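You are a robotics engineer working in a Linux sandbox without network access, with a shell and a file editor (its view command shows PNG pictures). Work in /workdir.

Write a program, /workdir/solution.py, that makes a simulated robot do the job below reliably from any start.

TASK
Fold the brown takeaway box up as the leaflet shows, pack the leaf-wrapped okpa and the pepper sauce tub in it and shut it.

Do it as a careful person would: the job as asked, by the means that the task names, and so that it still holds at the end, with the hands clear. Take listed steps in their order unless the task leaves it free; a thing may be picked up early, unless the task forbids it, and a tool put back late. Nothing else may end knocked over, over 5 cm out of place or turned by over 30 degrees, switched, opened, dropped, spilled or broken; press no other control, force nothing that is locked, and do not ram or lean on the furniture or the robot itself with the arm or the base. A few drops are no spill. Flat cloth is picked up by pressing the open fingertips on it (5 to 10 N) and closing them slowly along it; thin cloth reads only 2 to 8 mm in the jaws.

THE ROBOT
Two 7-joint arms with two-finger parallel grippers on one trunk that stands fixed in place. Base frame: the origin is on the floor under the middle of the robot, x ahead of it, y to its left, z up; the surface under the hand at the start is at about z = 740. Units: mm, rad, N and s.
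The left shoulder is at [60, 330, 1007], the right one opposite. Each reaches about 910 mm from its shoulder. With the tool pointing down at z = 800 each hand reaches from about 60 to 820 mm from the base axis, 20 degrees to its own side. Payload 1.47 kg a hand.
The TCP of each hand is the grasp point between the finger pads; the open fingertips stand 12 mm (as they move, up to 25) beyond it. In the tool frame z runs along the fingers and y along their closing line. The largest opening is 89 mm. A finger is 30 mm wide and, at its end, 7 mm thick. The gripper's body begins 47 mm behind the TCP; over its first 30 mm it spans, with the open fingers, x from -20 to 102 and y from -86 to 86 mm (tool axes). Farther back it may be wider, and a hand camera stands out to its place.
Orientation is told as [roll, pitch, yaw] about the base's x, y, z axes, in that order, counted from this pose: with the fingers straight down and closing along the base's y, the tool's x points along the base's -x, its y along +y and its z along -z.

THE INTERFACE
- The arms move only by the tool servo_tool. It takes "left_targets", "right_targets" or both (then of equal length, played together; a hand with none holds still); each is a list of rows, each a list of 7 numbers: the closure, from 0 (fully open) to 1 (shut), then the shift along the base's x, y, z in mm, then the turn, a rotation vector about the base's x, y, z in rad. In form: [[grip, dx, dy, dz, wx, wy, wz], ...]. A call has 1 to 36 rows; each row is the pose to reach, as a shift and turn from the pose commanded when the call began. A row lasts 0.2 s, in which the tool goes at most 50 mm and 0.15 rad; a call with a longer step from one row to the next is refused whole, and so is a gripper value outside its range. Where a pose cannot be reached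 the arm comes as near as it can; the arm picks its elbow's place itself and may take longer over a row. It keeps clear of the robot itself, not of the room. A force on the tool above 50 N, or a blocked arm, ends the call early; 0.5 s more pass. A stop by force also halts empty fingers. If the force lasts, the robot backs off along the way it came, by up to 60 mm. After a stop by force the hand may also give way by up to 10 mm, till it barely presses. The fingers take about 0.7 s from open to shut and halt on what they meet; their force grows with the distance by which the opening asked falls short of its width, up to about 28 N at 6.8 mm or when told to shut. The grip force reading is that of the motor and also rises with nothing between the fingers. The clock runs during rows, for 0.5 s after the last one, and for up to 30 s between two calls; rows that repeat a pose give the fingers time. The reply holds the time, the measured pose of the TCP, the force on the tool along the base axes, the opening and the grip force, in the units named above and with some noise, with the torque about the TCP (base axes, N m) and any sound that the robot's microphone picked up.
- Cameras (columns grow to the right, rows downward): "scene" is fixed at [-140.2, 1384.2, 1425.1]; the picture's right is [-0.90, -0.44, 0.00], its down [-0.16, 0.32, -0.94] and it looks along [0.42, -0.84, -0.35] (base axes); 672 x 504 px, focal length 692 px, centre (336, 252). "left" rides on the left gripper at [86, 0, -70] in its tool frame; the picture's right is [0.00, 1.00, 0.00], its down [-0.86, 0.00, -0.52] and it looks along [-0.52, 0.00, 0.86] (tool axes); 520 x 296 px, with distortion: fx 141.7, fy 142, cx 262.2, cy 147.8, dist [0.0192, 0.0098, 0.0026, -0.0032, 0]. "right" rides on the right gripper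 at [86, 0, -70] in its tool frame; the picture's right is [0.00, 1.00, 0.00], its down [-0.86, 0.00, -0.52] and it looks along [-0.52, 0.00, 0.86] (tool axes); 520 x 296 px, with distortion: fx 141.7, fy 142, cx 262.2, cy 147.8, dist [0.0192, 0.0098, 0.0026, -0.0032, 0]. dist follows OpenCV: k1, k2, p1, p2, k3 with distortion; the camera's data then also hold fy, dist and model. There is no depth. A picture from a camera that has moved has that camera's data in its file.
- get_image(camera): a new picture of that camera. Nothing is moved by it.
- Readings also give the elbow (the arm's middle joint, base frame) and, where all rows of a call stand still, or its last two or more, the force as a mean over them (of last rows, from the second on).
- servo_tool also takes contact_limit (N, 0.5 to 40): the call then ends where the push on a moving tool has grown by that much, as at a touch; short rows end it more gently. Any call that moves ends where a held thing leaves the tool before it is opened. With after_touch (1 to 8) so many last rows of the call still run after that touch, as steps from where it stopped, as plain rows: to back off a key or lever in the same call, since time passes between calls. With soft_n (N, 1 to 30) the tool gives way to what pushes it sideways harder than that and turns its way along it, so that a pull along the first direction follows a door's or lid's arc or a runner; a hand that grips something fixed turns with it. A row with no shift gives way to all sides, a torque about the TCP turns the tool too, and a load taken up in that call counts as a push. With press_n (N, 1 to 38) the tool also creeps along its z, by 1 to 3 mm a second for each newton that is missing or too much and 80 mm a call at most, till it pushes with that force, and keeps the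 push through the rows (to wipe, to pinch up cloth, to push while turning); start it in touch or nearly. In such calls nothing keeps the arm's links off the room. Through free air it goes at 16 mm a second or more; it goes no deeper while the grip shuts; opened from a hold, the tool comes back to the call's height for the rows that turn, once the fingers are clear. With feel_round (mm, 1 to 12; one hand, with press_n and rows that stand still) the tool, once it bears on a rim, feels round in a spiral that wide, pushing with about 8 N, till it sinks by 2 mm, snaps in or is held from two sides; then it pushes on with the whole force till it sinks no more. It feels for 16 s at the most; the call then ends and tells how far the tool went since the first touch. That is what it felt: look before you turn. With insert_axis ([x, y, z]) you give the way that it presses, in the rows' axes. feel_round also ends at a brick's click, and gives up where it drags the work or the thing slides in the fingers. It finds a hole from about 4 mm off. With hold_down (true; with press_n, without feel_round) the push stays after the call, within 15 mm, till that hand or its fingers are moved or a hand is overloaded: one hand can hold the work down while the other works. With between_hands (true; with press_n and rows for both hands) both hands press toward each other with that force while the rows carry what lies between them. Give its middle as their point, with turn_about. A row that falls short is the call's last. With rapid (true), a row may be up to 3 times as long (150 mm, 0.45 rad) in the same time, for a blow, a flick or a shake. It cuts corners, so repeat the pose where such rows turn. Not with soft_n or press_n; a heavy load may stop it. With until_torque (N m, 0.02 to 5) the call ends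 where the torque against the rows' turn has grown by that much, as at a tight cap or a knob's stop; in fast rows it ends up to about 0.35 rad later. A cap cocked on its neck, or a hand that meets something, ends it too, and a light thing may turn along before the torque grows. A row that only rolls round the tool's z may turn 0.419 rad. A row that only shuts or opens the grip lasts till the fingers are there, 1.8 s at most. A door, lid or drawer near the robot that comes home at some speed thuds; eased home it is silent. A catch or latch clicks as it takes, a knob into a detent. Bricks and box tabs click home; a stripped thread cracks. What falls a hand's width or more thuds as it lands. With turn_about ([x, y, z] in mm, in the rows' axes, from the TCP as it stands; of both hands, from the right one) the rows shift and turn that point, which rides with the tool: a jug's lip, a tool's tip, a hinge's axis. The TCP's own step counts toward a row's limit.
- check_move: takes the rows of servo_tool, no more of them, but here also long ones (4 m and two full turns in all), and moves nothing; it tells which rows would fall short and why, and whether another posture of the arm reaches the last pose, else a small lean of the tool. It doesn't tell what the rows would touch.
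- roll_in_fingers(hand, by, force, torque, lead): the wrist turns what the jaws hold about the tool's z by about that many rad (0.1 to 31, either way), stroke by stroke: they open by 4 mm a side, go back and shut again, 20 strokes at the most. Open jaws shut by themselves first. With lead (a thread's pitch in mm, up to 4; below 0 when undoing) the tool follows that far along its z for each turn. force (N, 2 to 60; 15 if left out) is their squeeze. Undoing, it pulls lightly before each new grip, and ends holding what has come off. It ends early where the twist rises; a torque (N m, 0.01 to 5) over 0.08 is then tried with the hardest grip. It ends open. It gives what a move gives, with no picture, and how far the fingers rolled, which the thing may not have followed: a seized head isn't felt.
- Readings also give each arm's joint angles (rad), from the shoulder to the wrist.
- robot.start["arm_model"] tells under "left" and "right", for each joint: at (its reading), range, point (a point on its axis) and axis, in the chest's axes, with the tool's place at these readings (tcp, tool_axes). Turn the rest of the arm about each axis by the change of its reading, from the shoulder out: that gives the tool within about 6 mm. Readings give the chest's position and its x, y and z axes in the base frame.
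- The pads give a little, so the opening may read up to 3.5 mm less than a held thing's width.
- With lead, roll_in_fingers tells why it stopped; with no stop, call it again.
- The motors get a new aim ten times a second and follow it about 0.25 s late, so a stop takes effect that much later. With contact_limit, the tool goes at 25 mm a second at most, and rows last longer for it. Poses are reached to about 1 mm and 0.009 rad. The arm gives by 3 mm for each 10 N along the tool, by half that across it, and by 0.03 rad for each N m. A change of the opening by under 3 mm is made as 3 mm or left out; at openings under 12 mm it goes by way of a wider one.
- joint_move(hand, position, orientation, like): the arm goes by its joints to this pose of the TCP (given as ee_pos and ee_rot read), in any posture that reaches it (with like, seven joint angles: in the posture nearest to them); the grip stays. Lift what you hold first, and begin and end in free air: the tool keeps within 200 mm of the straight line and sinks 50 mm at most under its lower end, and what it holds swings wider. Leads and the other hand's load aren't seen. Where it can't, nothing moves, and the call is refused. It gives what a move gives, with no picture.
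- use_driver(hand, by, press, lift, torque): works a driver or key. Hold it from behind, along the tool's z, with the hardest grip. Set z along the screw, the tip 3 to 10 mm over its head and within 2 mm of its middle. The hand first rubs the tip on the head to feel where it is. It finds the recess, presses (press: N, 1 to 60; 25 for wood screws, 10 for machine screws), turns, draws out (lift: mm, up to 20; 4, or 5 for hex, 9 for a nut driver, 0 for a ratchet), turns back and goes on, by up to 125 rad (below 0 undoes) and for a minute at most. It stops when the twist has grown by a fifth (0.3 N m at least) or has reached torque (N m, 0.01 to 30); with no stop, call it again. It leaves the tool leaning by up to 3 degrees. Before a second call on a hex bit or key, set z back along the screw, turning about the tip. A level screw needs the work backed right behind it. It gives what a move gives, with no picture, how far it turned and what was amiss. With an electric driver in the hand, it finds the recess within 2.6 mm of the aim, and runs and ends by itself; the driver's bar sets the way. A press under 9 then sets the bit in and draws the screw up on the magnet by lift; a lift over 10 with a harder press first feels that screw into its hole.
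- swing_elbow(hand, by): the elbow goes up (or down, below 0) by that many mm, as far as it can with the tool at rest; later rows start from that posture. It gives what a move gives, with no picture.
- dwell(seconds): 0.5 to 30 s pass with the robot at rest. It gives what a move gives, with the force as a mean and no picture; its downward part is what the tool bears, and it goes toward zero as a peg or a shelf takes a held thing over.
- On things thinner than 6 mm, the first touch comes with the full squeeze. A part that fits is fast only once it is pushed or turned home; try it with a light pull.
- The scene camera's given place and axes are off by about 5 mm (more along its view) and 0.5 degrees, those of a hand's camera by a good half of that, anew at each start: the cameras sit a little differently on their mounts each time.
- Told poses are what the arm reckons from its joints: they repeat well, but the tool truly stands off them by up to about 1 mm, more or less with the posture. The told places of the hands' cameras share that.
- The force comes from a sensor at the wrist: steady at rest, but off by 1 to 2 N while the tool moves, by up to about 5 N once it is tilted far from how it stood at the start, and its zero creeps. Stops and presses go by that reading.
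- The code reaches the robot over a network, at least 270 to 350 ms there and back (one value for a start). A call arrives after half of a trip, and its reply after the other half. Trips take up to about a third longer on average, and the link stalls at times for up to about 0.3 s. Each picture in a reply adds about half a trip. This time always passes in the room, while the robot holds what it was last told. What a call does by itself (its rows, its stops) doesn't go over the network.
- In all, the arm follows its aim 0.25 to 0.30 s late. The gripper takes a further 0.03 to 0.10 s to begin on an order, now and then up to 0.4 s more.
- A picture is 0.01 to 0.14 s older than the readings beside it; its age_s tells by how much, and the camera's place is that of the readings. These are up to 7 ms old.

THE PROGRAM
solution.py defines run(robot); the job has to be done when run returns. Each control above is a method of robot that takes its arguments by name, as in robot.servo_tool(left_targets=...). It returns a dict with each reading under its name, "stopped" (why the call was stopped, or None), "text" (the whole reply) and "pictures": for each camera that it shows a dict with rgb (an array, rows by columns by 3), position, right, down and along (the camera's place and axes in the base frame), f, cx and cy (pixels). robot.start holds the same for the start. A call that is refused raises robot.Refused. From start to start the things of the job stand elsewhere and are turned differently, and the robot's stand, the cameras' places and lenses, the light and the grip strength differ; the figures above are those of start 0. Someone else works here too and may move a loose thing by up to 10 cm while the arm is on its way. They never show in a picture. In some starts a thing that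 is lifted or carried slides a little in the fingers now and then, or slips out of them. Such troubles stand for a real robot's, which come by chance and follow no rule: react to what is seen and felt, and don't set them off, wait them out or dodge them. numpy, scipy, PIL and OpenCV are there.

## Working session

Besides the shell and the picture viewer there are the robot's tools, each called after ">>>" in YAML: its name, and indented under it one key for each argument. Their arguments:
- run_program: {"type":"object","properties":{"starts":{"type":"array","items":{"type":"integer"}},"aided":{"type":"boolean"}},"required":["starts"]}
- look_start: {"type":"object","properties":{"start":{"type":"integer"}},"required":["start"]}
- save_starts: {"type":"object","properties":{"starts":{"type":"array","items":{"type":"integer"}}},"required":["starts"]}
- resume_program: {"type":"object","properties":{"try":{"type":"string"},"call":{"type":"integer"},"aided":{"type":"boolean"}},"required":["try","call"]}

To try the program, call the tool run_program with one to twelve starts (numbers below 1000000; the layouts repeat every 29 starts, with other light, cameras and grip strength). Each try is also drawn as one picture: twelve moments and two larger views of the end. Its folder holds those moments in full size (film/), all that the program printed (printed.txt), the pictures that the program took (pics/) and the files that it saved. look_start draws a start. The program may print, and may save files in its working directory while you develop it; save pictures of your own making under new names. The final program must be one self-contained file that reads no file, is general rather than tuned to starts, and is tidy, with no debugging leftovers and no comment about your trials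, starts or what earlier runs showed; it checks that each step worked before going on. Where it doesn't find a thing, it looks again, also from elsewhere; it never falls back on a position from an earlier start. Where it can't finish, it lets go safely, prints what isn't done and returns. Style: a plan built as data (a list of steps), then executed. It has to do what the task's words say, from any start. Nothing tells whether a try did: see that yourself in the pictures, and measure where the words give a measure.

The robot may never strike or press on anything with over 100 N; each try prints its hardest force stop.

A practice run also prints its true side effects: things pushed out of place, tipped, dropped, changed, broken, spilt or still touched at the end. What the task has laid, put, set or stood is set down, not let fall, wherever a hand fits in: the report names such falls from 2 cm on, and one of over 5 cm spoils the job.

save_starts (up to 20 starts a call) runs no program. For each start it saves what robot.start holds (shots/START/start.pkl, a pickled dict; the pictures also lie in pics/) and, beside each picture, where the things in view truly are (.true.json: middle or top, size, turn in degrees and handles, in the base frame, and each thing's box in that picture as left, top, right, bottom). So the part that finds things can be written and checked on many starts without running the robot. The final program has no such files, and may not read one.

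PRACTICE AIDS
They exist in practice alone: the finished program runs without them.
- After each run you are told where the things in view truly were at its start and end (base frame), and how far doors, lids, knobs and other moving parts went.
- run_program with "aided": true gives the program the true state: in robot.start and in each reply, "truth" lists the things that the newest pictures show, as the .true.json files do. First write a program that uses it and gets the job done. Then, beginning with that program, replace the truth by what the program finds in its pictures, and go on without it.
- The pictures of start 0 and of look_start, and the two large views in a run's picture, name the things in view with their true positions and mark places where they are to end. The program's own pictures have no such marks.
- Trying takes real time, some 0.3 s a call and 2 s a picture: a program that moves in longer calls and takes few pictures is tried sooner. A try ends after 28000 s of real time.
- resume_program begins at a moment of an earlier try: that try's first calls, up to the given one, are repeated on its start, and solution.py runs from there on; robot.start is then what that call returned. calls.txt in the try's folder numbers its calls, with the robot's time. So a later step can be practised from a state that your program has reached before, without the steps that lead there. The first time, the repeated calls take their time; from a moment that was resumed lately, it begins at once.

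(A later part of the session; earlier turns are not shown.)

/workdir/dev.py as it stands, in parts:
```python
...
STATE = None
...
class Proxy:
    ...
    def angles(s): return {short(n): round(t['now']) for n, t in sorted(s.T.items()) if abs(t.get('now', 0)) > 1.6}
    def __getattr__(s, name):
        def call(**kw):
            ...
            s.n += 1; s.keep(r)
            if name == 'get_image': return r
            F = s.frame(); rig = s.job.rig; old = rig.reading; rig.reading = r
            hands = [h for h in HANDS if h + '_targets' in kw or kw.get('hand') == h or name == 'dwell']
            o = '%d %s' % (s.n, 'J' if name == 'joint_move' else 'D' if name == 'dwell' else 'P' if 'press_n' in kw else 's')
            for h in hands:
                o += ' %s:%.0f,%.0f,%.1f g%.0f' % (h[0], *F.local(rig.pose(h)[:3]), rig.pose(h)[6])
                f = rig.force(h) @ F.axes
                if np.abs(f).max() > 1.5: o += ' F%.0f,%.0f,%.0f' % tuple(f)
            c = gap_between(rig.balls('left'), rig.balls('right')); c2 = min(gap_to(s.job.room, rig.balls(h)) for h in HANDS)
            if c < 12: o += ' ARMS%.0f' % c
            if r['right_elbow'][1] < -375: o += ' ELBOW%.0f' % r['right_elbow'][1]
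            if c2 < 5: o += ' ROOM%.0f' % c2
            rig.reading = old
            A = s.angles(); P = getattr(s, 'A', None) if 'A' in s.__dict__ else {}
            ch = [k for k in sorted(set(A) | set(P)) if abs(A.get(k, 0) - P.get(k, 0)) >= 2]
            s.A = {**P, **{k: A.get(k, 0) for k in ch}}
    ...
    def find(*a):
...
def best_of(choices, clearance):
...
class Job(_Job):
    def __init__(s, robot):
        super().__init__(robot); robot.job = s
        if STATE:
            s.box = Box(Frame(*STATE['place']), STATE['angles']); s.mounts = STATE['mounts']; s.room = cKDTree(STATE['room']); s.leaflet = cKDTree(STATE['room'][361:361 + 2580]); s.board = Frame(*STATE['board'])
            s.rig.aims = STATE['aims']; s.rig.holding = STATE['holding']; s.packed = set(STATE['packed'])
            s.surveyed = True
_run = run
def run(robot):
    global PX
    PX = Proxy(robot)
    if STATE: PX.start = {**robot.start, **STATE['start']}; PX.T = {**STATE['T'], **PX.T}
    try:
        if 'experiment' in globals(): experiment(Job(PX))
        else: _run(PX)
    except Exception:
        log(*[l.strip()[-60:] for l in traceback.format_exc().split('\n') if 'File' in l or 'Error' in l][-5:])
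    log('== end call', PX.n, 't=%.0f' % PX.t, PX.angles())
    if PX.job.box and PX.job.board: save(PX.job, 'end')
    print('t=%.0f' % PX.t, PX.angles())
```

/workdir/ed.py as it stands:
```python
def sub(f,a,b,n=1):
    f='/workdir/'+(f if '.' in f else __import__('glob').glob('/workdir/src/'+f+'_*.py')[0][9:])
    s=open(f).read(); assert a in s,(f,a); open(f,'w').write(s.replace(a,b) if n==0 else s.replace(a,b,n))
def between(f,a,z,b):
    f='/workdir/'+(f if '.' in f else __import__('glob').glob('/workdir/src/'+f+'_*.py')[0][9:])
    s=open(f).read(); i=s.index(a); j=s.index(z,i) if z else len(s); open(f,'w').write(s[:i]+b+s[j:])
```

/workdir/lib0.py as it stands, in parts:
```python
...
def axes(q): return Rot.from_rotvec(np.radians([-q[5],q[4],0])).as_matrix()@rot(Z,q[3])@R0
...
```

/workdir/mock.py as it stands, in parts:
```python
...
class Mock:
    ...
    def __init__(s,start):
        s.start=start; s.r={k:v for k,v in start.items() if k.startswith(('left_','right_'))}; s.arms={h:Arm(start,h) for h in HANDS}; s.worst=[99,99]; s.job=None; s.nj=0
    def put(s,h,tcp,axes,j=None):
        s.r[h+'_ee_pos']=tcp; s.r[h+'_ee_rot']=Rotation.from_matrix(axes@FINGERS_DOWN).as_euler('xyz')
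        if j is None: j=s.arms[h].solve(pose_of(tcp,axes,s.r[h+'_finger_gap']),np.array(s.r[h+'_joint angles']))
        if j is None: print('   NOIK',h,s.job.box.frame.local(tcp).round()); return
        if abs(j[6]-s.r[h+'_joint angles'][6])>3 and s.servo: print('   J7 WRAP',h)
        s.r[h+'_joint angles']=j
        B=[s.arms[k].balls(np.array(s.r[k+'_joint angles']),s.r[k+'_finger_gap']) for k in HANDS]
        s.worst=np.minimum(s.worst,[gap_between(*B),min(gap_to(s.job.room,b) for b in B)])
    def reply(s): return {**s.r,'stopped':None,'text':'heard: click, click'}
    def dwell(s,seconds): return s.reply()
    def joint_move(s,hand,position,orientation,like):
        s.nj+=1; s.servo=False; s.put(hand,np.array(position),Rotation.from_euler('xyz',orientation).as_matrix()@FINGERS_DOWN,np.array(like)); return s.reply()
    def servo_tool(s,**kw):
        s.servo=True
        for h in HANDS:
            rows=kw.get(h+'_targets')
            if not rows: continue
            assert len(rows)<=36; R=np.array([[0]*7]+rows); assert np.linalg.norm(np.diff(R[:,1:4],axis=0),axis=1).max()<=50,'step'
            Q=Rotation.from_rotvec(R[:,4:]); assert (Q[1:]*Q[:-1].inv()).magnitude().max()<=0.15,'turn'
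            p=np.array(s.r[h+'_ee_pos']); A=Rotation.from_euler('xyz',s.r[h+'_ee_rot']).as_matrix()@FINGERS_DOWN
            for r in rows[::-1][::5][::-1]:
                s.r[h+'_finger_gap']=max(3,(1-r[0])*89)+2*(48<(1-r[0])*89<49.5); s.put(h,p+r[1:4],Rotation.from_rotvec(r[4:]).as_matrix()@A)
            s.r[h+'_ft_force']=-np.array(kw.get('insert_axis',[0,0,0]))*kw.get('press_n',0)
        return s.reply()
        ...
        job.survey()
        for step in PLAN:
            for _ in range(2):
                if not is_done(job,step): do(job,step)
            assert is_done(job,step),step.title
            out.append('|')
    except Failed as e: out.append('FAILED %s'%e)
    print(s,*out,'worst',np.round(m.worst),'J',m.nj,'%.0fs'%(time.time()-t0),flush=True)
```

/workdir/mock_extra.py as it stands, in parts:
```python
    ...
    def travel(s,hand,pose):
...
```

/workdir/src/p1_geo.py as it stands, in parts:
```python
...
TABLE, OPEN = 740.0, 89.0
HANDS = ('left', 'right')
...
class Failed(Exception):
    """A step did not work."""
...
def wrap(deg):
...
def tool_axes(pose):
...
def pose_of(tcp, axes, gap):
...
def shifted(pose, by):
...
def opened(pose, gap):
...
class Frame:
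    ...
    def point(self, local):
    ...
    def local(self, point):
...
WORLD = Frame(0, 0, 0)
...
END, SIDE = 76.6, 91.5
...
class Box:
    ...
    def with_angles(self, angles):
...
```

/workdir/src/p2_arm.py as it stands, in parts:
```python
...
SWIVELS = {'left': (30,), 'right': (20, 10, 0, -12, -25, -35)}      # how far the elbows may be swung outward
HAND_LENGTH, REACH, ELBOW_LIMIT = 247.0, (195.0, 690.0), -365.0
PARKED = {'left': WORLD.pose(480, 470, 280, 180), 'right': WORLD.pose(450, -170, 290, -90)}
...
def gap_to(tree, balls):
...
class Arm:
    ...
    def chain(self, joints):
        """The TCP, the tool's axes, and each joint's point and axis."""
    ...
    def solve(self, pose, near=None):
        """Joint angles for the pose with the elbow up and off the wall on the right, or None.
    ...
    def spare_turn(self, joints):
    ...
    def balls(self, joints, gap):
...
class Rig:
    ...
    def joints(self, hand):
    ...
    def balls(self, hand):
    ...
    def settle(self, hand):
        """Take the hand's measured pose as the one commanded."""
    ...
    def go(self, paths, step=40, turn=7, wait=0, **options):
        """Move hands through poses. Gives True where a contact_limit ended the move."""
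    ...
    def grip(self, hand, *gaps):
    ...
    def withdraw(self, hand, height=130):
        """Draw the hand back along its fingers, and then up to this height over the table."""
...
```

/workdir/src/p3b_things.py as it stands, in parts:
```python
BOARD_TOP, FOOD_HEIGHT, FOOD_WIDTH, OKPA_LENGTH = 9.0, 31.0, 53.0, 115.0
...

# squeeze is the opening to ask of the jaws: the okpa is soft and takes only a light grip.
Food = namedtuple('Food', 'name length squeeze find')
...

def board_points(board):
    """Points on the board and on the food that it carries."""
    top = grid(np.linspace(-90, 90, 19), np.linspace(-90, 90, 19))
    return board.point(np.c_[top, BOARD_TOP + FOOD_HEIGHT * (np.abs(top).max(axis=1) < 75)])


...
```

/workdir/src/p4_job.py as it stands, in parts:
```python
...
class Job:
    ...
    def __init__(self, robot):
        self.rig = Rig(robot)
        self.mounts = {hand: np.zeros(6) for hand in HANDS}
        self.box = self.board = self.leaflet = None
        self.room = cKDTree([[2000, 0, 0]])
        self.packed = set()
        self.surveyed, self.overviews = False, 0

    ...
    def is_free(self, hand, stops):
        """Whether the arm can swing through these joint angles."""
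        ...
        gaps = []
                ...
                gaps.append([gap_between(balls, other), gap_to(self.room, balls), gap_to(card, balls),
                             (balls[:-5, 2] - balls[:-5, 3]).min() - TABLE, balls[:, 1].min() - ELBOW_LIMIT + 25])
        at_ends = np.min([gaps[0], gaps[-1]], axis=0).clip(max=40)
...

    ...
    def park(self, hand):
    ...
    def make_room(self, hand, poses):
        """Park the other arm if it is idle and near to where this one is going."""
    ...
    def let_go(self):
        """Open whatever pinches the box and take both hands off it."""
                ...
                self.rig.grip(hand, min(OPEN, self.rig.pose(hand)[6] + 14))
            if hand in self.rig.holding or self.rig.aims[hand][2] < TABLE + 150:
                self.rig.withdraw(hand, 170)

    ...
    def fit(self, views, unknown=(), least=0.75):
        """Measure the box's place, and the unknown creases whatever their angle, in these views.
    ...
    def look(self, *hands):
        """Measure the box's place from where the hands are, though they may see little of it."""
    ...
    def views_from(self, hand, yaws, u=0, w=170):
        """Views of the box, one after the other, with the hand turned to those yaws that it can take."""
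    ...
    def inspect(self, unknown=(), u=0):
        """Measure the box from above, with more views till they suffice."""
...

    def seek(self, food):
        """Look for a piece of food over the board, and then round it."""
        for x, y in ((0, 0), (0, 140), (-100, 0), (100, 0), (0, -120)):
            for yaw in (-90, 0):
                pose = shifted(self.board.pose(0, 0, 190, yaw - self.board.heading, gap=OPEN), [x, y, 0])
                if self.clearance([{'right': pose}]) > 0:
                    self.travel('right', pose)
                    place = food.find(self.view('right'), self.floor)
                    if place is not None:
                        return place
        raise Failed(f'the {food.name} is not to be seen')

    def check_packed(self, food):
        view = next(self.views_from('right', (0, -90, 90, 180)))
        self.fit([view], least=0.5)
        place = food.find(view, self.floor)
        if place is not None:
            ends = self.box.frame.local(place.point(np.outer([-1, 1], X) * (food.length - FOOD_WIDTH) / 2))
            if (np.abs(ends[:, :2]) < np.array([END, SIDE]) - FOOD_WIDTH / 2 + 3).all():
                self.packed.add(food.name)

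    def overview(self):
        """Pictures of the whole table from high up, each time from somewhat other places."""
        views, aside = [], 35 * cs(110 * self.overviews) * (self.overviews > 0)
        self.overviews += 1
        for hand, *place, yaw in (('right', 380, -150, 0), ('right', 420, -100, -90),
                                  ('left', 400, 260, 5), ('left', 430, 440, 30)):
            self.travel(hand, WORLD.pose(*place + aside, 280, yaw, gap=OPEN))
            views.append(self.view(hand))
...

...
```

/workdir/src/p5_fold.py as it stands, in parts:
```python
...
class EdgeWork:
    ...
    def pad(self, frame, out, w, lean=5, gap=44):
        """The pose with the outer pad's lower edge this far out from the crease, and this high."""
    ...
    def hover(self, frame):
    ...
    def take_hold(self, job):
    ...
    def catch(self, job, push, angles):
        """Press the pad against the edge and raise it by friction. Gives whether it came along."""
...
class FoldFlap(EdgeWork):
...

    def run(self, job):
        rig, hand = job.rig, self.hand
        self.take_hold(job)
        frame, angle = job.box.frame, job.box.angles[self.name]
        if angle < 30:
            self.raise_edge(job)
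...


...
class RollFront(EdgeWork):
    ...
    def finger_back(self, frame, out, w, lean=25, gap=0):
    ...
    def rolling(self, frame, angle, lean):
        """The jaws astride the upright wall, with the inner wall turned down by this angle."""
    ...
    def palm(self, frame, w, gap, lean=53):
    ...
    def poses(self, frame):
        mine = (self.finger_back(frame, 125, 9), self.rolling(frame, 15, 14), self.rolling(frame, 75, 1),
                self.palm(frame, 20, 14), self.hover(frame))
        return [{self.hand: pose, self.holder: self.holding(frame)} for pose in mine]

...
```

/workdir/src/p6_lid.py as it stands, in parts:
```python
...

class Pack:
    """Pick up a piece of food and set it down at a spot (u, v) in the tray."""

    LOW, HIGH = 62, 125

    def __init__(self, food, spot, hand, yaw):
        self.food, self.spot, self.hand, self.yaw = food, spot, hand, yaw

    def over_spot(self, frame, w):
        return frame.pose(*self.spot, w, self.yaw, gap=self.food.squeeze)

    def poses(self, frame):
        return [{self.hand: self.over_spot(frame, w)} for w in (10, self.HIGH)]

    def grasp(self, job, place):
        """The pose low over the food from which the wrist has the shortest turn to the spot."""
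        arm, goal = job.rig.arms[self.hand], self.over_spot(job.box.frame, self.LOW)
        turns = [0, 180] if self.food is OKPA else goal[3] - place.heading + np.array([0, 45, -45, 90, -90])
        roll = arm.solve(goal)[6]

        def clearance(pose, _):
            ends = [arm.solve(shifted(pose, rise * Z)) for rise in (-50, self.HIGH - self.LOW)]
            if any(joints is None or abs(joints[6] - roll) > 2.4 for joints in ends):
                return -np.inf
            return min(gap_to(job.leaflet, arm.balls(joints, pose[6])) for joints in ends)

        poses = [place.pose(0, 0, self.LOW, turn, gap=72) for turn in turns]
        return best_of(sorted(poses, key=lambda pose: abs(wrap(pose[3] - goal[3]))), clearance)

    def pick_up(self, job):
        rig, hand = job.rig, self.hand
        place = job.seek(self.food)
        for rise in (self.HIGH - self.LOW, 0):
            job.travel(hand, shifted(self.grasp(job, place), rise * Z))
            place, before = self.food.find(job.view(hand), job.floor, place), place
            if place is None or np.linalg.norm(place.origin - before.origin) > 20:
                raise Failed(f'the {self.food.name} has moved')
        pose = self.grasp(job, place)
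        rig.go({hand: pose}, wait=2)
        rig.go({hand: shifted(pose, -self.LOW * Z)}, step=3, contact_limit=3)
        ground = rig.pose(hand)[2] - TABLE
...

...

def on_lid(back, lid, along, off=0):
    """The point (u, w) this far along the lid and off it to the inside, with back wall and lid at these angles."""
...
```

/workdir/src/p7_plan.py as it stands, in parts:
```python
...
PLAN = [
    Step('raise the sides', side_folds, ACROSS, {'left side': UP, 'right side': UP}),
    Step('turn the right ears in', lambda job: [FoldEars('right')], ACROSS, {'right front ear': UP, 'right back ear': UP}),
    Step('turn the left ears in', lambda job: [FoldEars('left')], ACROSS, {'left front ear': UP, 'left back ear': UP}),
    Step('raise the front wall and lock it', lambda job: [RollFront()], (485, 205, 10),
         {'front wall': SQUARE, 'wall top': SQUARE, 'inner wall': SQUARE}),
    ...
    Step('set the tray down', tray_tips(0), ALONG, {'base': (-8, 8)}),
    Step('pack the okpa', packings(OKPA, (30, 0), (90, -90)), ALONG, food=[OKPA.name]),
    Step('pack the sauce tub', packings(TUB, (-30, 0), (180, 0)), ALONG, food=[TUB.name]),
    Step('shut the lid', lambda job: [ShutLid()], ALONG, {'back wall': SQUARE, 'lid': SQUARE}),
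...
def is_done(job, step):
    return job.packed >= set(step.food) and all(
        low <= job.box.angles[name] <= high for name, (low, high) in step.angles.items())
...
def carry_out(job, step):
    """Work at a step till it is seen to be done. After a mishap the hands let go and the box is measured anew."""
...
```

```bash
cd /workdir && python3 - <<'E'
from ed import *
between('p5',"""    def run(self, job):
        rig, hand = job.rig, self.hand
        self.take_hold(job)
        frame = job.box.frame
        self.catch(job, 11, (3, 6, 9))""",None,'''    def kink(self, job):
        """Bend the inner wall up. The pad pushes hard and slanting down, so that the other creases stay flat."""
        rig, hand, frame = job.rig, self.hand, job.box.frame
        if not self.catch(job, 11, (2, 4, 6)):
            raise Failed('the edge of the inner wall does not come up')
        for stage in ((98, 16, -2), (94, 24, -12), (88, 31, -15)):
            rig.go({hand: self.pad(frame, *stage)}, step=1.5, turn=2, wait=1,
                   press_n=21, insert_axis=frame.axes[:, 0].tolist())
        rig.go({hand: [self.pad(frame, 76, 38, -12, 38), self.pad(frame, 66, 45, -5, 34)]}, step=3, turn=3, wait=2)
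        rig.go({hand: [self.pad(frame, 95, 45), self.pad(frame, 115, 45), self.hover(frame)]}, wait=2)
        rig.settle(hand)
        job.box = job.box.with_angles({'inner wall': 33})
        job.look(hand)

    def roll(self, job):
        rig, hand, frame = job.rig, self.hand, job.box.frame
        rig.go({hand: [self.finger_back(frame, 125, w) for w in (70, 9)]}, wait=2)
        rig.go({hand: [self.finger_back(frame, *point) for point in (
            (96, 9), (91, 22), (82, 38), (65, 58), (44, 73), (21, 80, 20), (0, 83, 15, 20), (-14, 82, 15, 40),
            (-27, 77, 15, 47), (-38, 66, 18, 47))]}, step=5)
        for turn in ((0, 20), (15, 14), (30, 8), (45, 5), (60, 3), (75, 1)):
            rig.go({hand: self.rolling(frame, *turn)}, step=4, wait=2)
        rig.go({hand: self.palm(frame, 22, 13, 0)}, step=4, wait=4)

    def lock(self, job):
        """Lean over, press the wall's top with the palm and work the jaws till both tabs click."""
        rig, hand, frame = job.rig, self.hand, job.box.frame
        rig.go({hand: [self.palm(frame, 26, 13, 25), self.palm(frame, 33, 13)]}, step=3, turn=4, wait=2)
        rig.heard = ''
        for gap in (9, 0, 15, 0, 15, 0, 15):
            rig.go({hand: opened(rig.aims[hand], gap)}, wait=10, press_n=36, hold_down=True, insert_axis=[0, 0, -1])
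            if gap == 15 and rig.heard.count('click') >= 2:
                rig.dwell(6)
                break
        rig.go({hand: self.palm(frame, 40, 18)}, step=4, wait=3)
        rig.go({hand: [self.palm(frame, 55, 20, 25), self.palm(frame, 110, 20, 0)]}, step=10, wait=2)
        rig.settle(hand)
        if rig.heard.count('click') < 2:
            raise Failed('the tabs do not click home')

    def run(self, job):
        self.take_hold(job)
        if job.box.angles['front wall'] + job.box.angles['inner wall'] < 20:
            self.kink(job)
        self.roll(job)
        self.lock(job)
        job.rig.withdraw(self.holder)
        job.box = job.box.with_angles({'front wall': 89, 'wall top': 87, 'inner wall': 93, 'left side': 89, 'right side': 89})
        job.inspect()


''')
sub('p5',"""        mine = (self.finger_back(frame, 125, 9), self.rolling(frame, 15, 14), self.rolling(frame, 75, 1),
                self.palm(frame, 20, 14), self.hover(frame))""","""        mine = (self.finger_back(frame, 125, 9), self.pad(frame, 80, 35, -15), self.rolling(frame, 15, 14),
                self.rolling(frame, 75, 1), self.palm(frame, 20, 14), self.hover(frame))""")
E
grep -n "food\|OK=" runs/056_start{0,4,7,11,19}/log.txt | grep -v "^.*: *[0-9]* [sJP].*LBE" | cut -c1-150 | sed 's/runs.056_//; s/log.txt:[0-9]*://' | head -70
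```

```text
start0/19 s r:-91,-310,289.6 g0 OK=-27,-282,25,y-109,t1 TUB=-108,-250,24,y-112,t0
start0/   food okpa [ 509.7 -133.7   79.4] ([509.0, -132.0, 765.0], -100.0, 1)
start0/   food okpa [ 508.8 -133.7   80.2] ([509.0, -132.0, 765.0], -100.0, 1)
start0/   food okpa [ 509.1 -133.7   80.1] ([509.0, -132.0, 765.0], -100.0, 1)
start0/351 s r:-103,-24,77.7 g50 F-0,-0,-2 box=427,239,84,t0 OK=-102,-27,75,y92,t49
start0/353 s r:-362,-120,78.3 g50 F0,0,-2 OK=-356,-119,76,y176,t49
start0/354 s r:-362,-120,60.0 g50 F-0,-0,-2 OK=-356,-119,58,y176,t47 j[-0.4  0.4  0.8  2.1 -0.4  0.8 -0.7] stopped in row 8 (righ
start0/355 s r:-361,-120,60.4 g61 OK=-334,-121,25,y176,t1
start0/   food okpa [ 513.8 -106.4   79.4] ([513.0, -106.0, 765.0], -100.0, 1)
start0/   food okpa [ 513.2 -107.2   80.3] ([513.0, -106.0, 765.0], -100.0, 1)
start0/   food okpa [ 513.7 -106.7   80. ] ([513.0, -106.0, 765.0], -100.0, 1)
start0/383 s r:-103,-24,78.5 g50 F-1,-0,-2 BW=40 box=430,245,83,t0 OK=-102,-27,76,y93,t48
start0/385 s r:-339,-126,78.6 g50 OK=-334,-125,76,y177,t47
start0/386 s r:-339,-125,58.1 g50 F-0,0,-2 OK=-334,-124,56,y177,t44 j[-0.3  0.4  0.8  2.1 -0.4  0.8 -0.6] stopped in row 9 (right
start0/387 s r:-338,-126,58.5 g61 OK=-324,-126,25,y177,t1
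start0/   food okpa [516.8 -93.1  79. ] ([516.0, -93.0, 765.0], -100.0, 1)
start0/   food okpa [515.8 -94.   80. ] ([516.0, -93.0, 765.0], -100.0, 1)
start0/   food okpa [516.1 -93.8  79.8] ([516.0, -93.0, 765.0], -100.0, 1)
start0/419 s r:-104,-26,77.8 g50 F-1,0,-2 box=425,245,85,t0 OK=-103,-30,76,y90,t47
start0/421 s r:-330,-120,77.6 g50 F-0,0,-2 OK=-324,-119,76,y174,t47
start0/422 s r:-330,-120,57.8 g50 F-0,0,-2 OK=-324,-119,56,y174,t43 j[-0.2  0.5  0.7  2.  -0.4  0.8 -0.6] stopped in row 9 (right
start0/423 s r:-331,-119,57.2 g61 OK=-307,-121,24,y175,t1
start0/   food okpa [520.1 -72.   79.4] ([519.0, -72.0, 765.0], -100.0, 1)
start0/   food okpa [518.9 -73.   80. ] ([519.0, -72.0, 765.0], -100.0, 1)
start0/   food okpa [518.9 -73.2  79.4] ([519.0, -72.0, 765.0], -100.0, 1)
start0/467 s r:-163,-90,78.1 g48 OK=-166,-94,24,y175,t1 j[-0.1  0.4  0.7  2.  -0.4  0.9 -0.5] stopped in row 6 (right hand): the 
start0/   food okpa [521.7 -64.8  80.1] ([520.0, -65.0, 765.0], -100.0, 1)
start0/   food okpa [520.5 -66.4  80. ] ([520.0, -65.0, 765.0], -100.0, 1)
start0/   food okpa [520.8 -66.2  79.8] ([520.0, -65.0, 765.0], -100.0, 1)
start0/490 s r:-104,-27,78.0 g50 F-0,0,-2 box=421,245,87,t0 OK=-103,-31,75,y89,t50
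start0/492 s r:-305,-116,78.5 g50 F-0,0,-2 OK=-299,-115,75,y174,t50
start0/493 s r:-305,-116,60.1 g50 F-1,0,-2 OK=-300,-115,57,y173,t46 j[-0.1  0.5  0.7  2.  -0.4  0.8 -0.6] stopped in row 9 (right
start0/494 s r:-306,-116,59.4 g61 OK=-273,-120,21,y176,t10
start4/16 s r:-244,-158,290.0 g0 OK=-366,-213,25,y173,t1 TUB=-351,-127,24,y170,t0
start4/   food okpa [ 437.9 -304.1   52.1] ([437.0, -304.0, 765.0], -127.0, 1)
start4/   food okpa [ 435.6 -304.7   54.2] ([437.0, -304.0, 765.0], -127.0, 1)
start4/   food okpa [ 436.7 -304.2   52.8] ([437.0, -304.0, 765.0], -127.0, 1)
start4/357 s r:-100,-10,78.0 g50 F0,-0,-2 box=454,231,78,t0 OK=-100,-13,79,y96,t42
start4/359 s r:-528,-94,78.3 g50 F0,-0,-2 OK=-523,-94,79,y155,t41
start4/360 s r:-528,-94,15.6 g50 ROOM-2 OK=-525,-94,25,y154,t1 j[ 0.   0.1  0.   2.6 -0.   0.5 -0.8] stopped in row 23 (right han
start4/   food okpa [ 438.2 -303.1   51.6] ([437.0, -303.0, 765.0], -128.0, 1)
start4/   food okpa [ 437.1 -304.2   53.6] ([437.0, -303.0, 765.0], -128.0, 1)
start4/   food okpa [ 437.6 -303.2   52.4] ([437.0, -303.0, 765.0], -128.0, 1)
start4/393 s r:30,-1,77.6 g50 F0,-0,-2 OK=30,-1,88,y90,t1
start4/396 s r:32,-0,6.6 g50 OK=31,0,18,y91,t1 j[ 0.7  0.7  0.2  1.6 -0.2  0.8  1.1] stopped in row 26 (right hand): the force on
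start4/   food okpa [443.4 140.2 176.1] ([442.0, 140.0, 759.0], 176.0, 1)
start4/   food sauce tub [ 370.1 -247.8    0. ] ([370.0, -248.0, 764.0], -130.0, 0)
start4/   food sauce tub [ 370.  -248.8    0. ] ([370.0, -248.0, 764.0], -130.0, 0)
start4/   food sauce tub [ 370.6 -247.9    0. ] ([370.0, -248.0, 764.0], -130.0, 0)
start4/   food sauce tub [435.7  81.3   0. ] ([436.0, 78.0, 758.0], -130.0, 0)
start4/426 s r:-92,-0,35.9 g50 box=439,112,85,t0 OK=30,-1,18,y91,t1 TUB=-31,0,17,y145,t0
start7/16 s r:-451,-49,290.1 g0 OK=-429,83,24,y11,t1 TUB=-416,-2,23,y8,t0
start7/   food okpa [ 321.5 -126.7   92.4] ([323.0, -125.0, 765.0], 91.0, 1)
start7/   food okpa [ 322.3 -126.5   92. ] ([323.0, -125.0, 765.0], 91.0, 1)
start7/   food okpa [ 322.6 -126.2   91.5] ([323.0, -125.0, 765.0], 91.0, 1)
start7/353 s r:-209,84,78.4 g49 OK=-251,94,24,y5,t1 j[ 0.6 -0.1  0.1  2.6  0.   0.7  2.1] stopped in row 7 (right hand): the held
start7/   food okpa [ 322.2 -137.6   91.2] ([323.0, -136.0, 765.0], 90.0, 1)
start7/   food okpa [ 322.7 -137.1   90.6] ([323.0, -136.0, 765.0], 90.0, 1)
start7/   food okpa [ 323.  -137.    90.5] ([323.0, -136.0, 765.0], 90.0, 1)
start7/376 s r:30,-0,78.0 g50 F1,0,-2 OK=30,0,82,y90,t21
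start7/379 s r:30,0,8.4 g50 OK=30,0,18,y90,t1 j[ 0.7  0.7  0.2  1.7 -0.2  0.8  1.1] stopped in row 26 (right hand): the force on 
start7/   food okpa [441.3 135.5 175.8] ([441.0, 136.0, 759.0], 175.0, 1)
start7/   food sauce tub [ 409.1 -128.5    0. ] ([410.0, -128.0, 764.0], 88.0, 0)
start7/   food sauce tub [ 409.3 -128.     0. ] ([410.0, -128.0, 764.0], 88.0, 0)
start7/   food sauce tub [ 412.5 -128.7    0. ] ([410.0, -128.0, 764.0], 88.0, 0)
start7/   food sauce tub [435.   77.1   0. ] ([435.0, 78.0, 758.0], 88.0, 0)
start7/413 s l:46,1,61.7 g80 F1,1,3 L=64 OK=29,0,18,y90,t1 TUB=-29,1,17,y3,t0
start11/19 s r:78,-409,289.7 g0 OK=-109,-302,25,y120,t1 TUB=-30,-262,24,y117,t0
start11/   food okpa [271.1 -49.3 115.9] ([271.0, -49.0, 765.0], 116.0, 1)
start11/   food okpa [271.1 -47.8 115.9] ([271.0, -49.0, 765.0], 116.0, 1)
```

```bash
cd /workdir && python3 - <<'E'
from ed import *
between('p6',"class Pack:","def on_lid(",'''class Pack:
    """Pick up a piece of food and set it down in the tray, at u along its middle."""

    LOW, HIGH = 62, 125

    def __init__(self, food, u, yaw):
        self.food, self.u, self.hand, self.yaw = food, u, 'right', yaw

    def over_berth(self, frame, w):
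        return frame.pose(self.u, 0, w, self.yaw, gap=self.food.squeeze)

    def poses(self, frame):
        return [{self.hand: self.over_berth(frame, w)} for w in (10, self.HIGH)]

    def grasp(self, job, place):
        """The pose low over the food from which the wrist has the shortest turn to the berth."""
        arm, goal = job.rig.arms[self.hand], self.over_berth(job.box.frame, self.LOW)
        turns = [0, 180] if self.food is OKPA else goal[3] - place.heading + np.array([0, 45, -45, 90, -90])
        roll = arm.solve(goal)[6]

        def clearance(pose, _):
            ends = [arm.solve(shifted(pose, rise * Z)) for rise in (-50, self.HIGH - self.LOW)]
            if any(joints is None or abs(joints[6] - roll) > 2.4 for joints in ends):
                return -np.inf
            return min(gap_to(job.leaflet, arm.balls(joints, pose[6])) for joints in ends)

        poses = [place.pose(0, 0, self.LOW, turn, gap=66) for turn in turns]
        return best_of(sorted(poses, key=lambda pose: abs(wrap(pose[3] - goal[3]))), clearance)

    def reach_for(self, job, place):
        """Come down astride the food, looking on the way, till the fingertips are just over the ground."""
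        rig, hand = job.rig, self.hand
        job.travel(hand, shifted(self.grasp(job, place), (self.HIGH - self.LOW) * Z))
        for _ in range(2):
            place, before = self.food.find(job.view(hand), job.floor, place), place
            if place is None or np.linalg.norm(place.origin - before.origin) > 20:
                raise Failed(f'the {self.food.name} has moved')
            pose = self.grasp(job, place)
            rig.go({hand: pose}, step=20, wait=2)
        rig.go({hand: shifted(pose, -self.LOW * Z)}, step=3, contact_limit=3)
        ground = rig.pose(hand)[2] - TABLE
        if ground > BOARD_TOP + 5:
            raise Failed(f'something is in the way beside the {self.food.name}')
        rig.go({hand: shifted(pose, (ground + 5 - self.LOW) * Z)}, wait=1)

    def squeeze(self, job):
        """Shut the jaws, and anew with another opening till the force is within the food's range."""
        gap, (least, most) = self.food.squeeze, self.food.grip
        for _ in range(4):
            job.rig.grip(self.hand, 58, gap + 5, gap)
            force = job.rig.reading[f'{self.hand}_finger_force']
            if least < force < most or not self.holds(job):
                break
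            gap += np.clip((force - (least + most) / 2) / 2.3, -1.5, 2)

    def holds(self, job):
        return job.rig.aims[self.hand][6] + 0.6 < job.rig.pose(self.hand)[6] < 60

    def carry(self, job, pose):
        """Take the food over the walls to this place."""
        here = job.rig.aims[self.hand]
        for end in (here, opened(pose, here[6])):
            if not self.holds(job):
                raise Failed(f'the {self.food.name} is not in the fingers')
            job.rig.go({self.hand: shifted(end, (TABLE + self.food.lift - end[2]) * Z)}, step=20, turn=5, wait=1)

    def lower(self, job):
        """Go down till the food lies flat; if it stands on one end, go down aslant. Gives whether it does."""
        rig, hand = job.rig, self.hand
        for aslant in (0, 0.4, -0.4):
            here = rig.aims[hand]
            way = aslant * tool_axes(here)[:, 0] - Z
            rig.go({hand: shifted(here, (here[2] - TABLE - 2) * way)}, step=3, contact_limit=5)
            if rig.pose(hand)[2] < TABLE + BOARD_TOP + 13:
                return True
            rig.go({hand: shifted(rig.aims[hand], -3 * way)}, wait=2)
        return False

    def release(self, job):
        job.rig.grip(self.hand, 61)
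        job.rig.withdraw(self.hand, self.HIGH)

    def deliver(self, job):
        """Bring what the jaws hold into the tray, or else back to where it lay."""
        origin = job.rig.aims[self.hand]
        try:
            self.carry(job, self.over_berth(job.box.frame, 0))
            job.look(self.hand)
            self.carry(job, self.over_berth(job.box.frame, 0))
            if not self.lower(job):
                raise Failed(f'the {self.food.name} does not go down into the box')
        except Failed:
            self.carry(job, origin)
            self.lower(job)
            self.release(job)
            raise
        self.release(job)

    def run(self, job):
        job.make_room(self.hand, [self.over_berth(job.box.frame, self.HIGH)])
        place = job.seek(self.food)
        if not job.note_packed(self.food, place):
            self.reach_for(job, place)
            self.squeeze(job)
            self.deliver(job)
            job.check_packed(self.food)


def packings(food, yaws):
    """The ways to pack this food: at the back of the tray, or at its front if the back is taken."""
    return lambda job: [Pack(food, -30 if sum(job.packed.values()) > 0 else 30, yaw) for yaw in yaws]


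''')
between('p4',"    def seek(self, food):","    def overview(self):",'''    def seek(self, food):
        """Look for a piece of food over the board, then on the way to the box, and then round the board."""
        board, box = self.board.origin, self.box.frame.origin
        for spot in (board, (board + box) / 2, box, board - 100 * X, board + 100 * X, board - 120 * Y):
            for yaw in (-90, 0):
                pose = WORLD.pose(*spot[:2], 190, yaw, gap=OPEN)
                if self.clearance([{'right': pose}]) > 0:
                    self.travel('right', pose)
                    place = food.find(self.view('right'), self.floor)
                    if place is not None:
                        return place
        raise Failed(f'the {food.name} is not to be seen')

    def note_packed(self, food, place):
        """Whether food at this place lies in the tray and leaves its other half free."""
        ends = self.box.frame.local(place.point(np.outer([-1, 1], X) * (food.length - FOOD_WIDTH) / 2))
        if (np.abs(ends[:, :2]) < np.array([END, SIDE]) - FOOD_WIDTH / 2 + 3).all() and abs(ends[:, 0].mean()) > 22:
            self.packed[food.name] = ends[:, 0].mean()
        return food.name in self.packed

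    def check_packed(self, food):
        view = next(self.views_from('right', (0, -90, 90, 180)))
        self.fit([view], least=0.5)
        place = food.find(view, self.floor)
        if place is not None:
            self.note_packed(food, place)

''')
sub('p4',"self.packed = set()","self.packed = {}                # the foods in the tray, and their u")
between('p3b',"# squeeze is the opening","def board_points",'''# squeeze is the first opening to ask of the jaws and grip the range of their force: the okpa is soft.
# lift is how high the fingertips carry it: the okpa may hang by one end.
Food = namedtuple('Food', 'name length squeeze grip lift find')
OKPA = Food('okpa', OKPA_LENGTH, 46.7, (8, 10), 104, find_okpa)
TUB = Food('sauce tub', FOOD_WIDTH, 49.0, (9, 22), 76, find_tub)


''')
sub('p7',"packings(OKPA, (30, 0), (90, -90))","packings(OKPA, (90, -90))")
sub('p7',"packings(TUB, (-30, 0), (180, 0))","packings(TUB, (180, 0))")
sub('p7',"job.packed >= set(step.food)","set(job.packed) >= set(step.food)")
sub('dev.py',"s.packed = set(STATE['packed'])","s.packed = dict(STATE['packed']) if isinstance(STATE['packed'], dict) else dict.fromkeys(STATE['packed'], 30)")
sub('dev.py',"                if np.abs(f).max() > 1.5: o +=","                if 40 < rig.pose(h)[6] < 60 and r[h + '_finger_force'] > 2.5: o += ' G%.1f' % r[h + '_finger_force']\n                if np.abs(f).max() > 1.5: o +=")
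E
cat mock_extra.py
```

```text
if os.environ.get('V'):
    _tr=MJob.travel
    def travel(s,hand,pose):
        try: _tr(s,hand,pose)
        except Failed:
            print('travel',hand,s.box.frame.local(s.rig.pose(hand)[:3]).round(),'->',s.box.frame.local(pose[:3]).round(),pose[3:].round(),s.rig.arms[hand].solve(pose),s.rig.holding); raise
    MJob.travel=travel

def _ff(food):
    t=T.get('leaf-wrapped okpa' if food.name=='okpa' else 'pepper sauce tub')
    return Frame(*t['centre'][:2],t['yaw']) if t else job.board
Food.find=property(lambda food: lambda *a: _ff(food))
def _cp(s,food): s.views_from('right',(0,-90,90,180),1); s.packed.add(food.name)
MJob.check_packed=_cp
```

```bash
cd /workdir && python3 - <<'E'
from ed import *
sub('p6',"""        job.travel(hand, shifted(self.grasp(job, place), (self.HIGH - self.LOW) * Z))
""","""        pose = self.grasp(job, place)
        job.travel(hand, shifted(pose, (self.HIGH - self.LOW) * Z))
""")
sub('p6',"""            pose = self.grasp(job, place)
            rig.go({hand: pose}, step=20, wait=2)""","""            pose[:4] += [*place.origin - before.origin, wrap(2 * (place.heading - before.heading)) / 2]
            rig.go({hand: pose}, step=20, wait=2)""")
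sub('p6',"""            if not self.holds(job):
                raise Failed(f'the {self.food.name} is not in the fingers')
            job.rig.go({self.hand: shifted(end, (TABLE + self.food.lift - end[2]) * Z)}, step=20, turn=5, wait=1)
""","""            if self.holds(job):
                job.rig.go({self.hand: shifted(end, (TABLE + self.food.lift - end[2]) * Z)}, step=20, turn=5, wait=1)
        if not self.holds(job):
            raise Failed(f'the {self.food.name} is not in the fingers')
""")
sub('mock.py',"        if j is None: j=s.arms[h].solve(pose_of(tcp,axes,s.r[h+'_finger_gap']),np.array(s.r[h+'_joint angles']))\n","""        if j is None:
            a=s.arms[h]; j=np.array(s.r[h+'_joint angles'],float)
            for _ in range(60):
                p,R,P,A=a.chain(j); e=np.r_[(tcp-p)/200,Rotation.from_matrix(axes@R.T).as_rotvec()]
                if np.abs(e).max()<2e-3: break
                J=np.vstack([np.cross(A,p-P).T/200,A.T]); d=J.T@np.linalg.solve(J@J.T+1e-4*np.eye(6),e); j=j+d*min(1,0.08/np.abs(d).max())
            else: j=None
            if j is not None and a.spare_turn(j)<0: s.lim.add('%s%d@%d'%(h[0],np.argmin(np.minimum(j-a.low,a.high-j))+1,s.k))
        if h=='right' and j is not None:
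            for q in np.linspace(np.array(s.r[h+'_joint angles']),j,1 if s.servo else 8)[::-1] if not s.servo else [j]:
                y=s.arms[h].chain(q)[2][3,1]; s.elb[s.k]=min(s.elb.get(s.k,0),y)
""")
sub('mock.py',"s.job=None; s.nj=0","s.job=None; s.nj=0; s.elb={}; s.k=-1; s.lim=set()")
sub('mock.py',"        for step in PLAN:\n","        for m.k,step in enumerate(PLAN):\n")
sub('mock.py',"            out.append('|')\n","            out.append('|')\n        m.k=12; finish(job)\n")
sub('mock.py',"'J',m.nj,","'J',m.nj,'ELB',*['%d:%d'%(k,y) for k,y in m.elb.items() if y<-372],*sorted(m.lim),")
sub('mock.py',"+2*(48<(1-r[0])*89<49.5)","+2*(45<(1-r[0])*89<49.5 and s.k in (9,10)); s.r[h+'_finger_force']=9.5*(45<(1-r[0])*89<49.5 and s.k in (9,10))")
sub('mock_extra.py',"s.views_from('right',(0,-90,90,180),1); s.packed.add(food.name)","next(s.views_from('right',(0,-90,90,180))); s.packed[food.name]=30")
between('p7',"def run(robot):",None,'''def finish(job):
    job.let_go()
    for hand in HANDS:
        job.park(hand)


def run(robot):
    job = Job(robot)
    for number, step in enumerate(PLAN):
        if not carry_out(job, step):
            print('Not done:', '; '.join(step.title for step in PLAN[number:]))
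            break
    try:
        finish(job)
    except Failed as trouble:
        print(f'The hands may not be clear: {trouble}')
''')
sub('p4',"""self.rig.aims[hand][2] < TABLE + 150:
                self.rig.withdraw(hand, 170)""","""self.rig.aims[hand][2] < TABLE + 100:
                self.rig.withdraw(hand)""")
E
sed -i 's/cut -c1-220/sed -E "s,^([0-9]+) .*(worst),\\1 \\2,"/' M; cp M M2; sed -i 's/| sed -E "s,^.*$/| cut -c1-220/' M2; time ./M; grep -c FAILED m1.txt m2.txt
```

```text
0 492,151,9 l>l r>r | 430,130,50 | 430,130,50 | J 71 ELB 11:-373 12:-373 5s
1 605,177,121 r>l h90/10 r>r | J 70 ELB -1:-384 11:-374 12:-374 5s
2 504,182,25 l>l r>r | J 71 ELB 9:-372 11:-373 12:-373 5s
3 533,140,40 l>l h90/10 r>r | J 68 ELB -1:-411 9:-378 11:-373 12:-373 5s
4 435,120,60 r>r h0/22 l>l h90/22 <lr> | J 69 ELB -1:-520 11:-373 12:-373 5s
5 537,27,-2 l>l r>r | J 71 ELB -1:-498 11:-373 12:-373 5s
6 364,241,-9 l>l 450,255,0 r>r | 410,215,10 | 470,235,10 | 465,225,10 | 450,170,60 | 370,190,30 | 400,190,95 | 420,190,115 | 440,170,75 | 440,170,75 | 440,170,75 | 440,170,75 | J 76 ELB 11:-381 12:-381 24s
7 480,283,80 l>r h-90/23 450,255,10 l>l h90/22 <lr> | 390,235,10 | 470,255,10 | 485,205,20 | J 70 ELB 11:-374 12:-374 11s
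8 487,133,31 l>l r>r | J 71 ELB -1:-476 11:-373 12:-373 4s
9 428,228,33 l>l r>r | 410,130,50 | 410,130,50 | J 68 ELB 11:-374 12:-374 4s
10 539,119,-1 l>l r>r | J 71 ELB -1:-461 11:-373 12:-373 4s
11 401,245,-4 l>l 401,245,-4 r>r h-90/23 | 401,245,-4 | 465,225,10 | 450,150,50 | 430,150,40 | 480,130,105 | 480,130,105 | 480,150,85 | 480,150,85 | 480,150,85 | 440,170,75 | J 77 ELB 11:-381 12:-381 10s
12 466,180,18 l>l 466,180,18 r>r | J 72 ELB 11:-373 12:-373 4s
13 441,136,-11 l>l r>r | J 71 ELB -1:-381 11:-374 12:-374 5s
14 521,270,-6 l>l 430,215,0 r>r | 430,215,0 | 450,235,0 | 430,150,50 | 430,150,50 | 440,130,85 | J 76 ELB 6s
15 471,168,-19 l>l r>r | J 71 ELB 11:-373 12:-373 5s
16 406,77,85 r>r h0/22 l>l h90/22 <lr> | J 71 ELB -1:-441 9:-394 11:-373 12:-373 5s
17 471,73,9 l>l r>r | J 68 ELB -1:-541 11:-374 12:-374 5s
18 515,93,20 l>l r>r | J 71 ELB -1:-497 9:-395 11:-373 12:-373 5s
19 362,29,-5 l>l r>r | J 68 ELB 0:-388 11:-373 12:-373 5s
20 411,222,31 r>r l>l h90/22 <lr> | 430,235,0 | J 71 ELB 11:-374 12:-374 5s
21 535,137,13 l>l r>r | J 68 ELB -1:-435 11:-373 12:-373 4s
22 507,116,-18 l>l r>r | J 71 ELB -1:-428 9:-379 10:-382 11:-374 12:-374 4s
23 443,226,-15 l>l 443,226,-15 r>r | 443,226,-15 | 443,226,-15 | 390,150,50 | 390,150,50 | 440,150,85 | 420,150,95 | 420,150,95 | 420,150,95 | 420,150,95 | 420,150,95 | J 69 ELB 6s
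24 379,38,1 l>l r>r | J 69 ELB 0:-375 11:-373 12:-373 5s
25 392,147,3 l>l r>r | 430,235,0 | 410,110,50 | 410,110,50 | J 72 ELB -1:-388 11:-373 12:-373 6s
26 415,167,-11 l>l r>r | J 71 ELB 11:-373 12:-373 5s
27 439,40,12 l>l r>r | J 69 ELB -1:-483 11:-373 12:-373 4s
28 430,87,-2 l>l r>r | J 68 ELB -1:-466 11:-373 12:-373 4s
m1.txt:0
m2.txt:0
real	1m44.026s
user	2m47.067s
sys	0m1.782s
```

```bash
cd /workdir && sed -i 's/(195.0, 690.0), -365.0/(195.0, 690.0), -350.0/' src/p2_arm.py && sed -i 's/balls\[:, 1\].min() - ELBOW_LIMIT + 25/balls[:, 1].min() - ELBOW_LIMIT + 40/' src/p4_job.py && ./M | sed -E 's/ -1:-[0-9]+//'; grep -c FAILED m1.txt m2.txt
```

```text
0 492,151,9 l>l r>r | 430,130,50 | 430,130,50 | J 68 ELB 11:-373 12:-373 5s
1 605,177,121 r>l h90/10 r>r | J 70 ELB 11:-374 12:-374 5s
2 504,182,25 l>l r>r | J 68 ELB 9:-372 11:-373 12:-373 4s
3 533,140,40 l>l h90/10 r>r | J 68 ELB 9:-378 11:-373 12:-373 5s
4 435,120,60 r>r h0/22 l>l h90/22 <lr> | J 69 ELB 11:-373 12:-373 4s
5 537,27,-2 l>l r>r | J 68 ELB 11:-373 12:-373 4s
6 364,241,-9 l>l 450,255,0 r>r | 410,215,10 | 470,235,10 | 465,225,10 | 450,170,60 | 370,190,30 | 400,190,95 | 420,190,115 | 440,170,75 | 440,170,75 | 440,170,75 | 440,170,75 | J 73 ELB 11:-381 12:-381 17s
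7 480,283,80 l>r h-90/23 450,255,10 l>l h90/22 <lr> | 390,235,10 | 470,255,10 | 485,205,20 | J 70 ELB 11:-374 12:-374 8s
8 487,133,31 l>l r>r | J 68 ELB 11:-373 12:-373 3s
9 428,228,33 l>l r>r | 410,130,50 | 410,130,50 | J 68 ELB 11:-374 12:-374 4s
10 539,119,-1 l>l r>r | J 68 ELB 11:-373 12:-373 3s
11 401,245,-4 l>l 401,245,-4 r>r h-90/23 | 401,245,-4 | 465,225,10 | 450,150,50 | 430,150,40 | 480,130,105 | 480,130,105 | 480,150,85 | 480,150,85 | 480,150,85 | 440,170,75 | J 74 ELB 11:-381 12:-381 8s
12 466,180,18 l>l 466,180,18 r>r | J 69 ELB 11:-373 12:-373 3s
13 441,136,-11 l>l r>r | J 68 ELB 11:-374 12:-374 3s
14 521,270,-6 l>l 430,215,0 r>r | 430,215,0 | 450,235,0 | 430,150,50 | 430,150,50 | 440,130,85 | J 73 ELB 4s
15 471,168,-19 l>l r>r | J 68 ELB 11:-373 12:-373 5s
16 406,77,85 r>r h0/22 l>l h90/22 <lr> | J 70 ELB 11:-373 12:-373 5s
17 471,73,9 l>l r>r | J 68 ELB 11:-374 12:-374 5s
18 515,93,20 l>l r>r | J 68 ELB 11:-373 12:-373 4s
19 362,29,-5 l>l r>r | J 68 ELB 11:-373 12:-373 4s
20 411,222,31 r>r l>l h90/22 <lr> | 430,235,0 | J 71 ELB 11:-374 12:-374 4s
21 535,137,13 l>l r>r | J 68 ELB 11:-373 12:-373 3s
22 507,116,-18 l>l r>r | J 68 ELB 11:-374 12:-374 3s
23 443,226,-15 l>l 443,226,-15 r>r | 443,226,-15 | 443,226,-15 | 390,150,50 | 390,150,50 | 440,150,85 | 420,150,95 | 420,150,95 | 420,150,95 | 420,150,95 | 420,150,95 | J 66 ELB 4s
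24 379,38,1 l>l r>r | J 69 ELB 0:-375 11:-373 12:-373 3s
25 392,147,3 l>l r>r | 430,235,0 | 410,110,50 | 410,110,50 | J 72 ELB 11:-373 12:-373 4s
26 415,167,-11 l>l r>r | J 68 ELB 11:-373 12:-373 3s
27 439,40,12 l>l r>r | J 69 ELB 11:-373 12:-373 3s
28 430,87,-2 l>l r>r | J 68 ELB 11:-373 12:-373 3s
m1.txt:0
m2.txt:0
```

```bash
cd /workdir && python3 build.py
```

```text
(no output)
```

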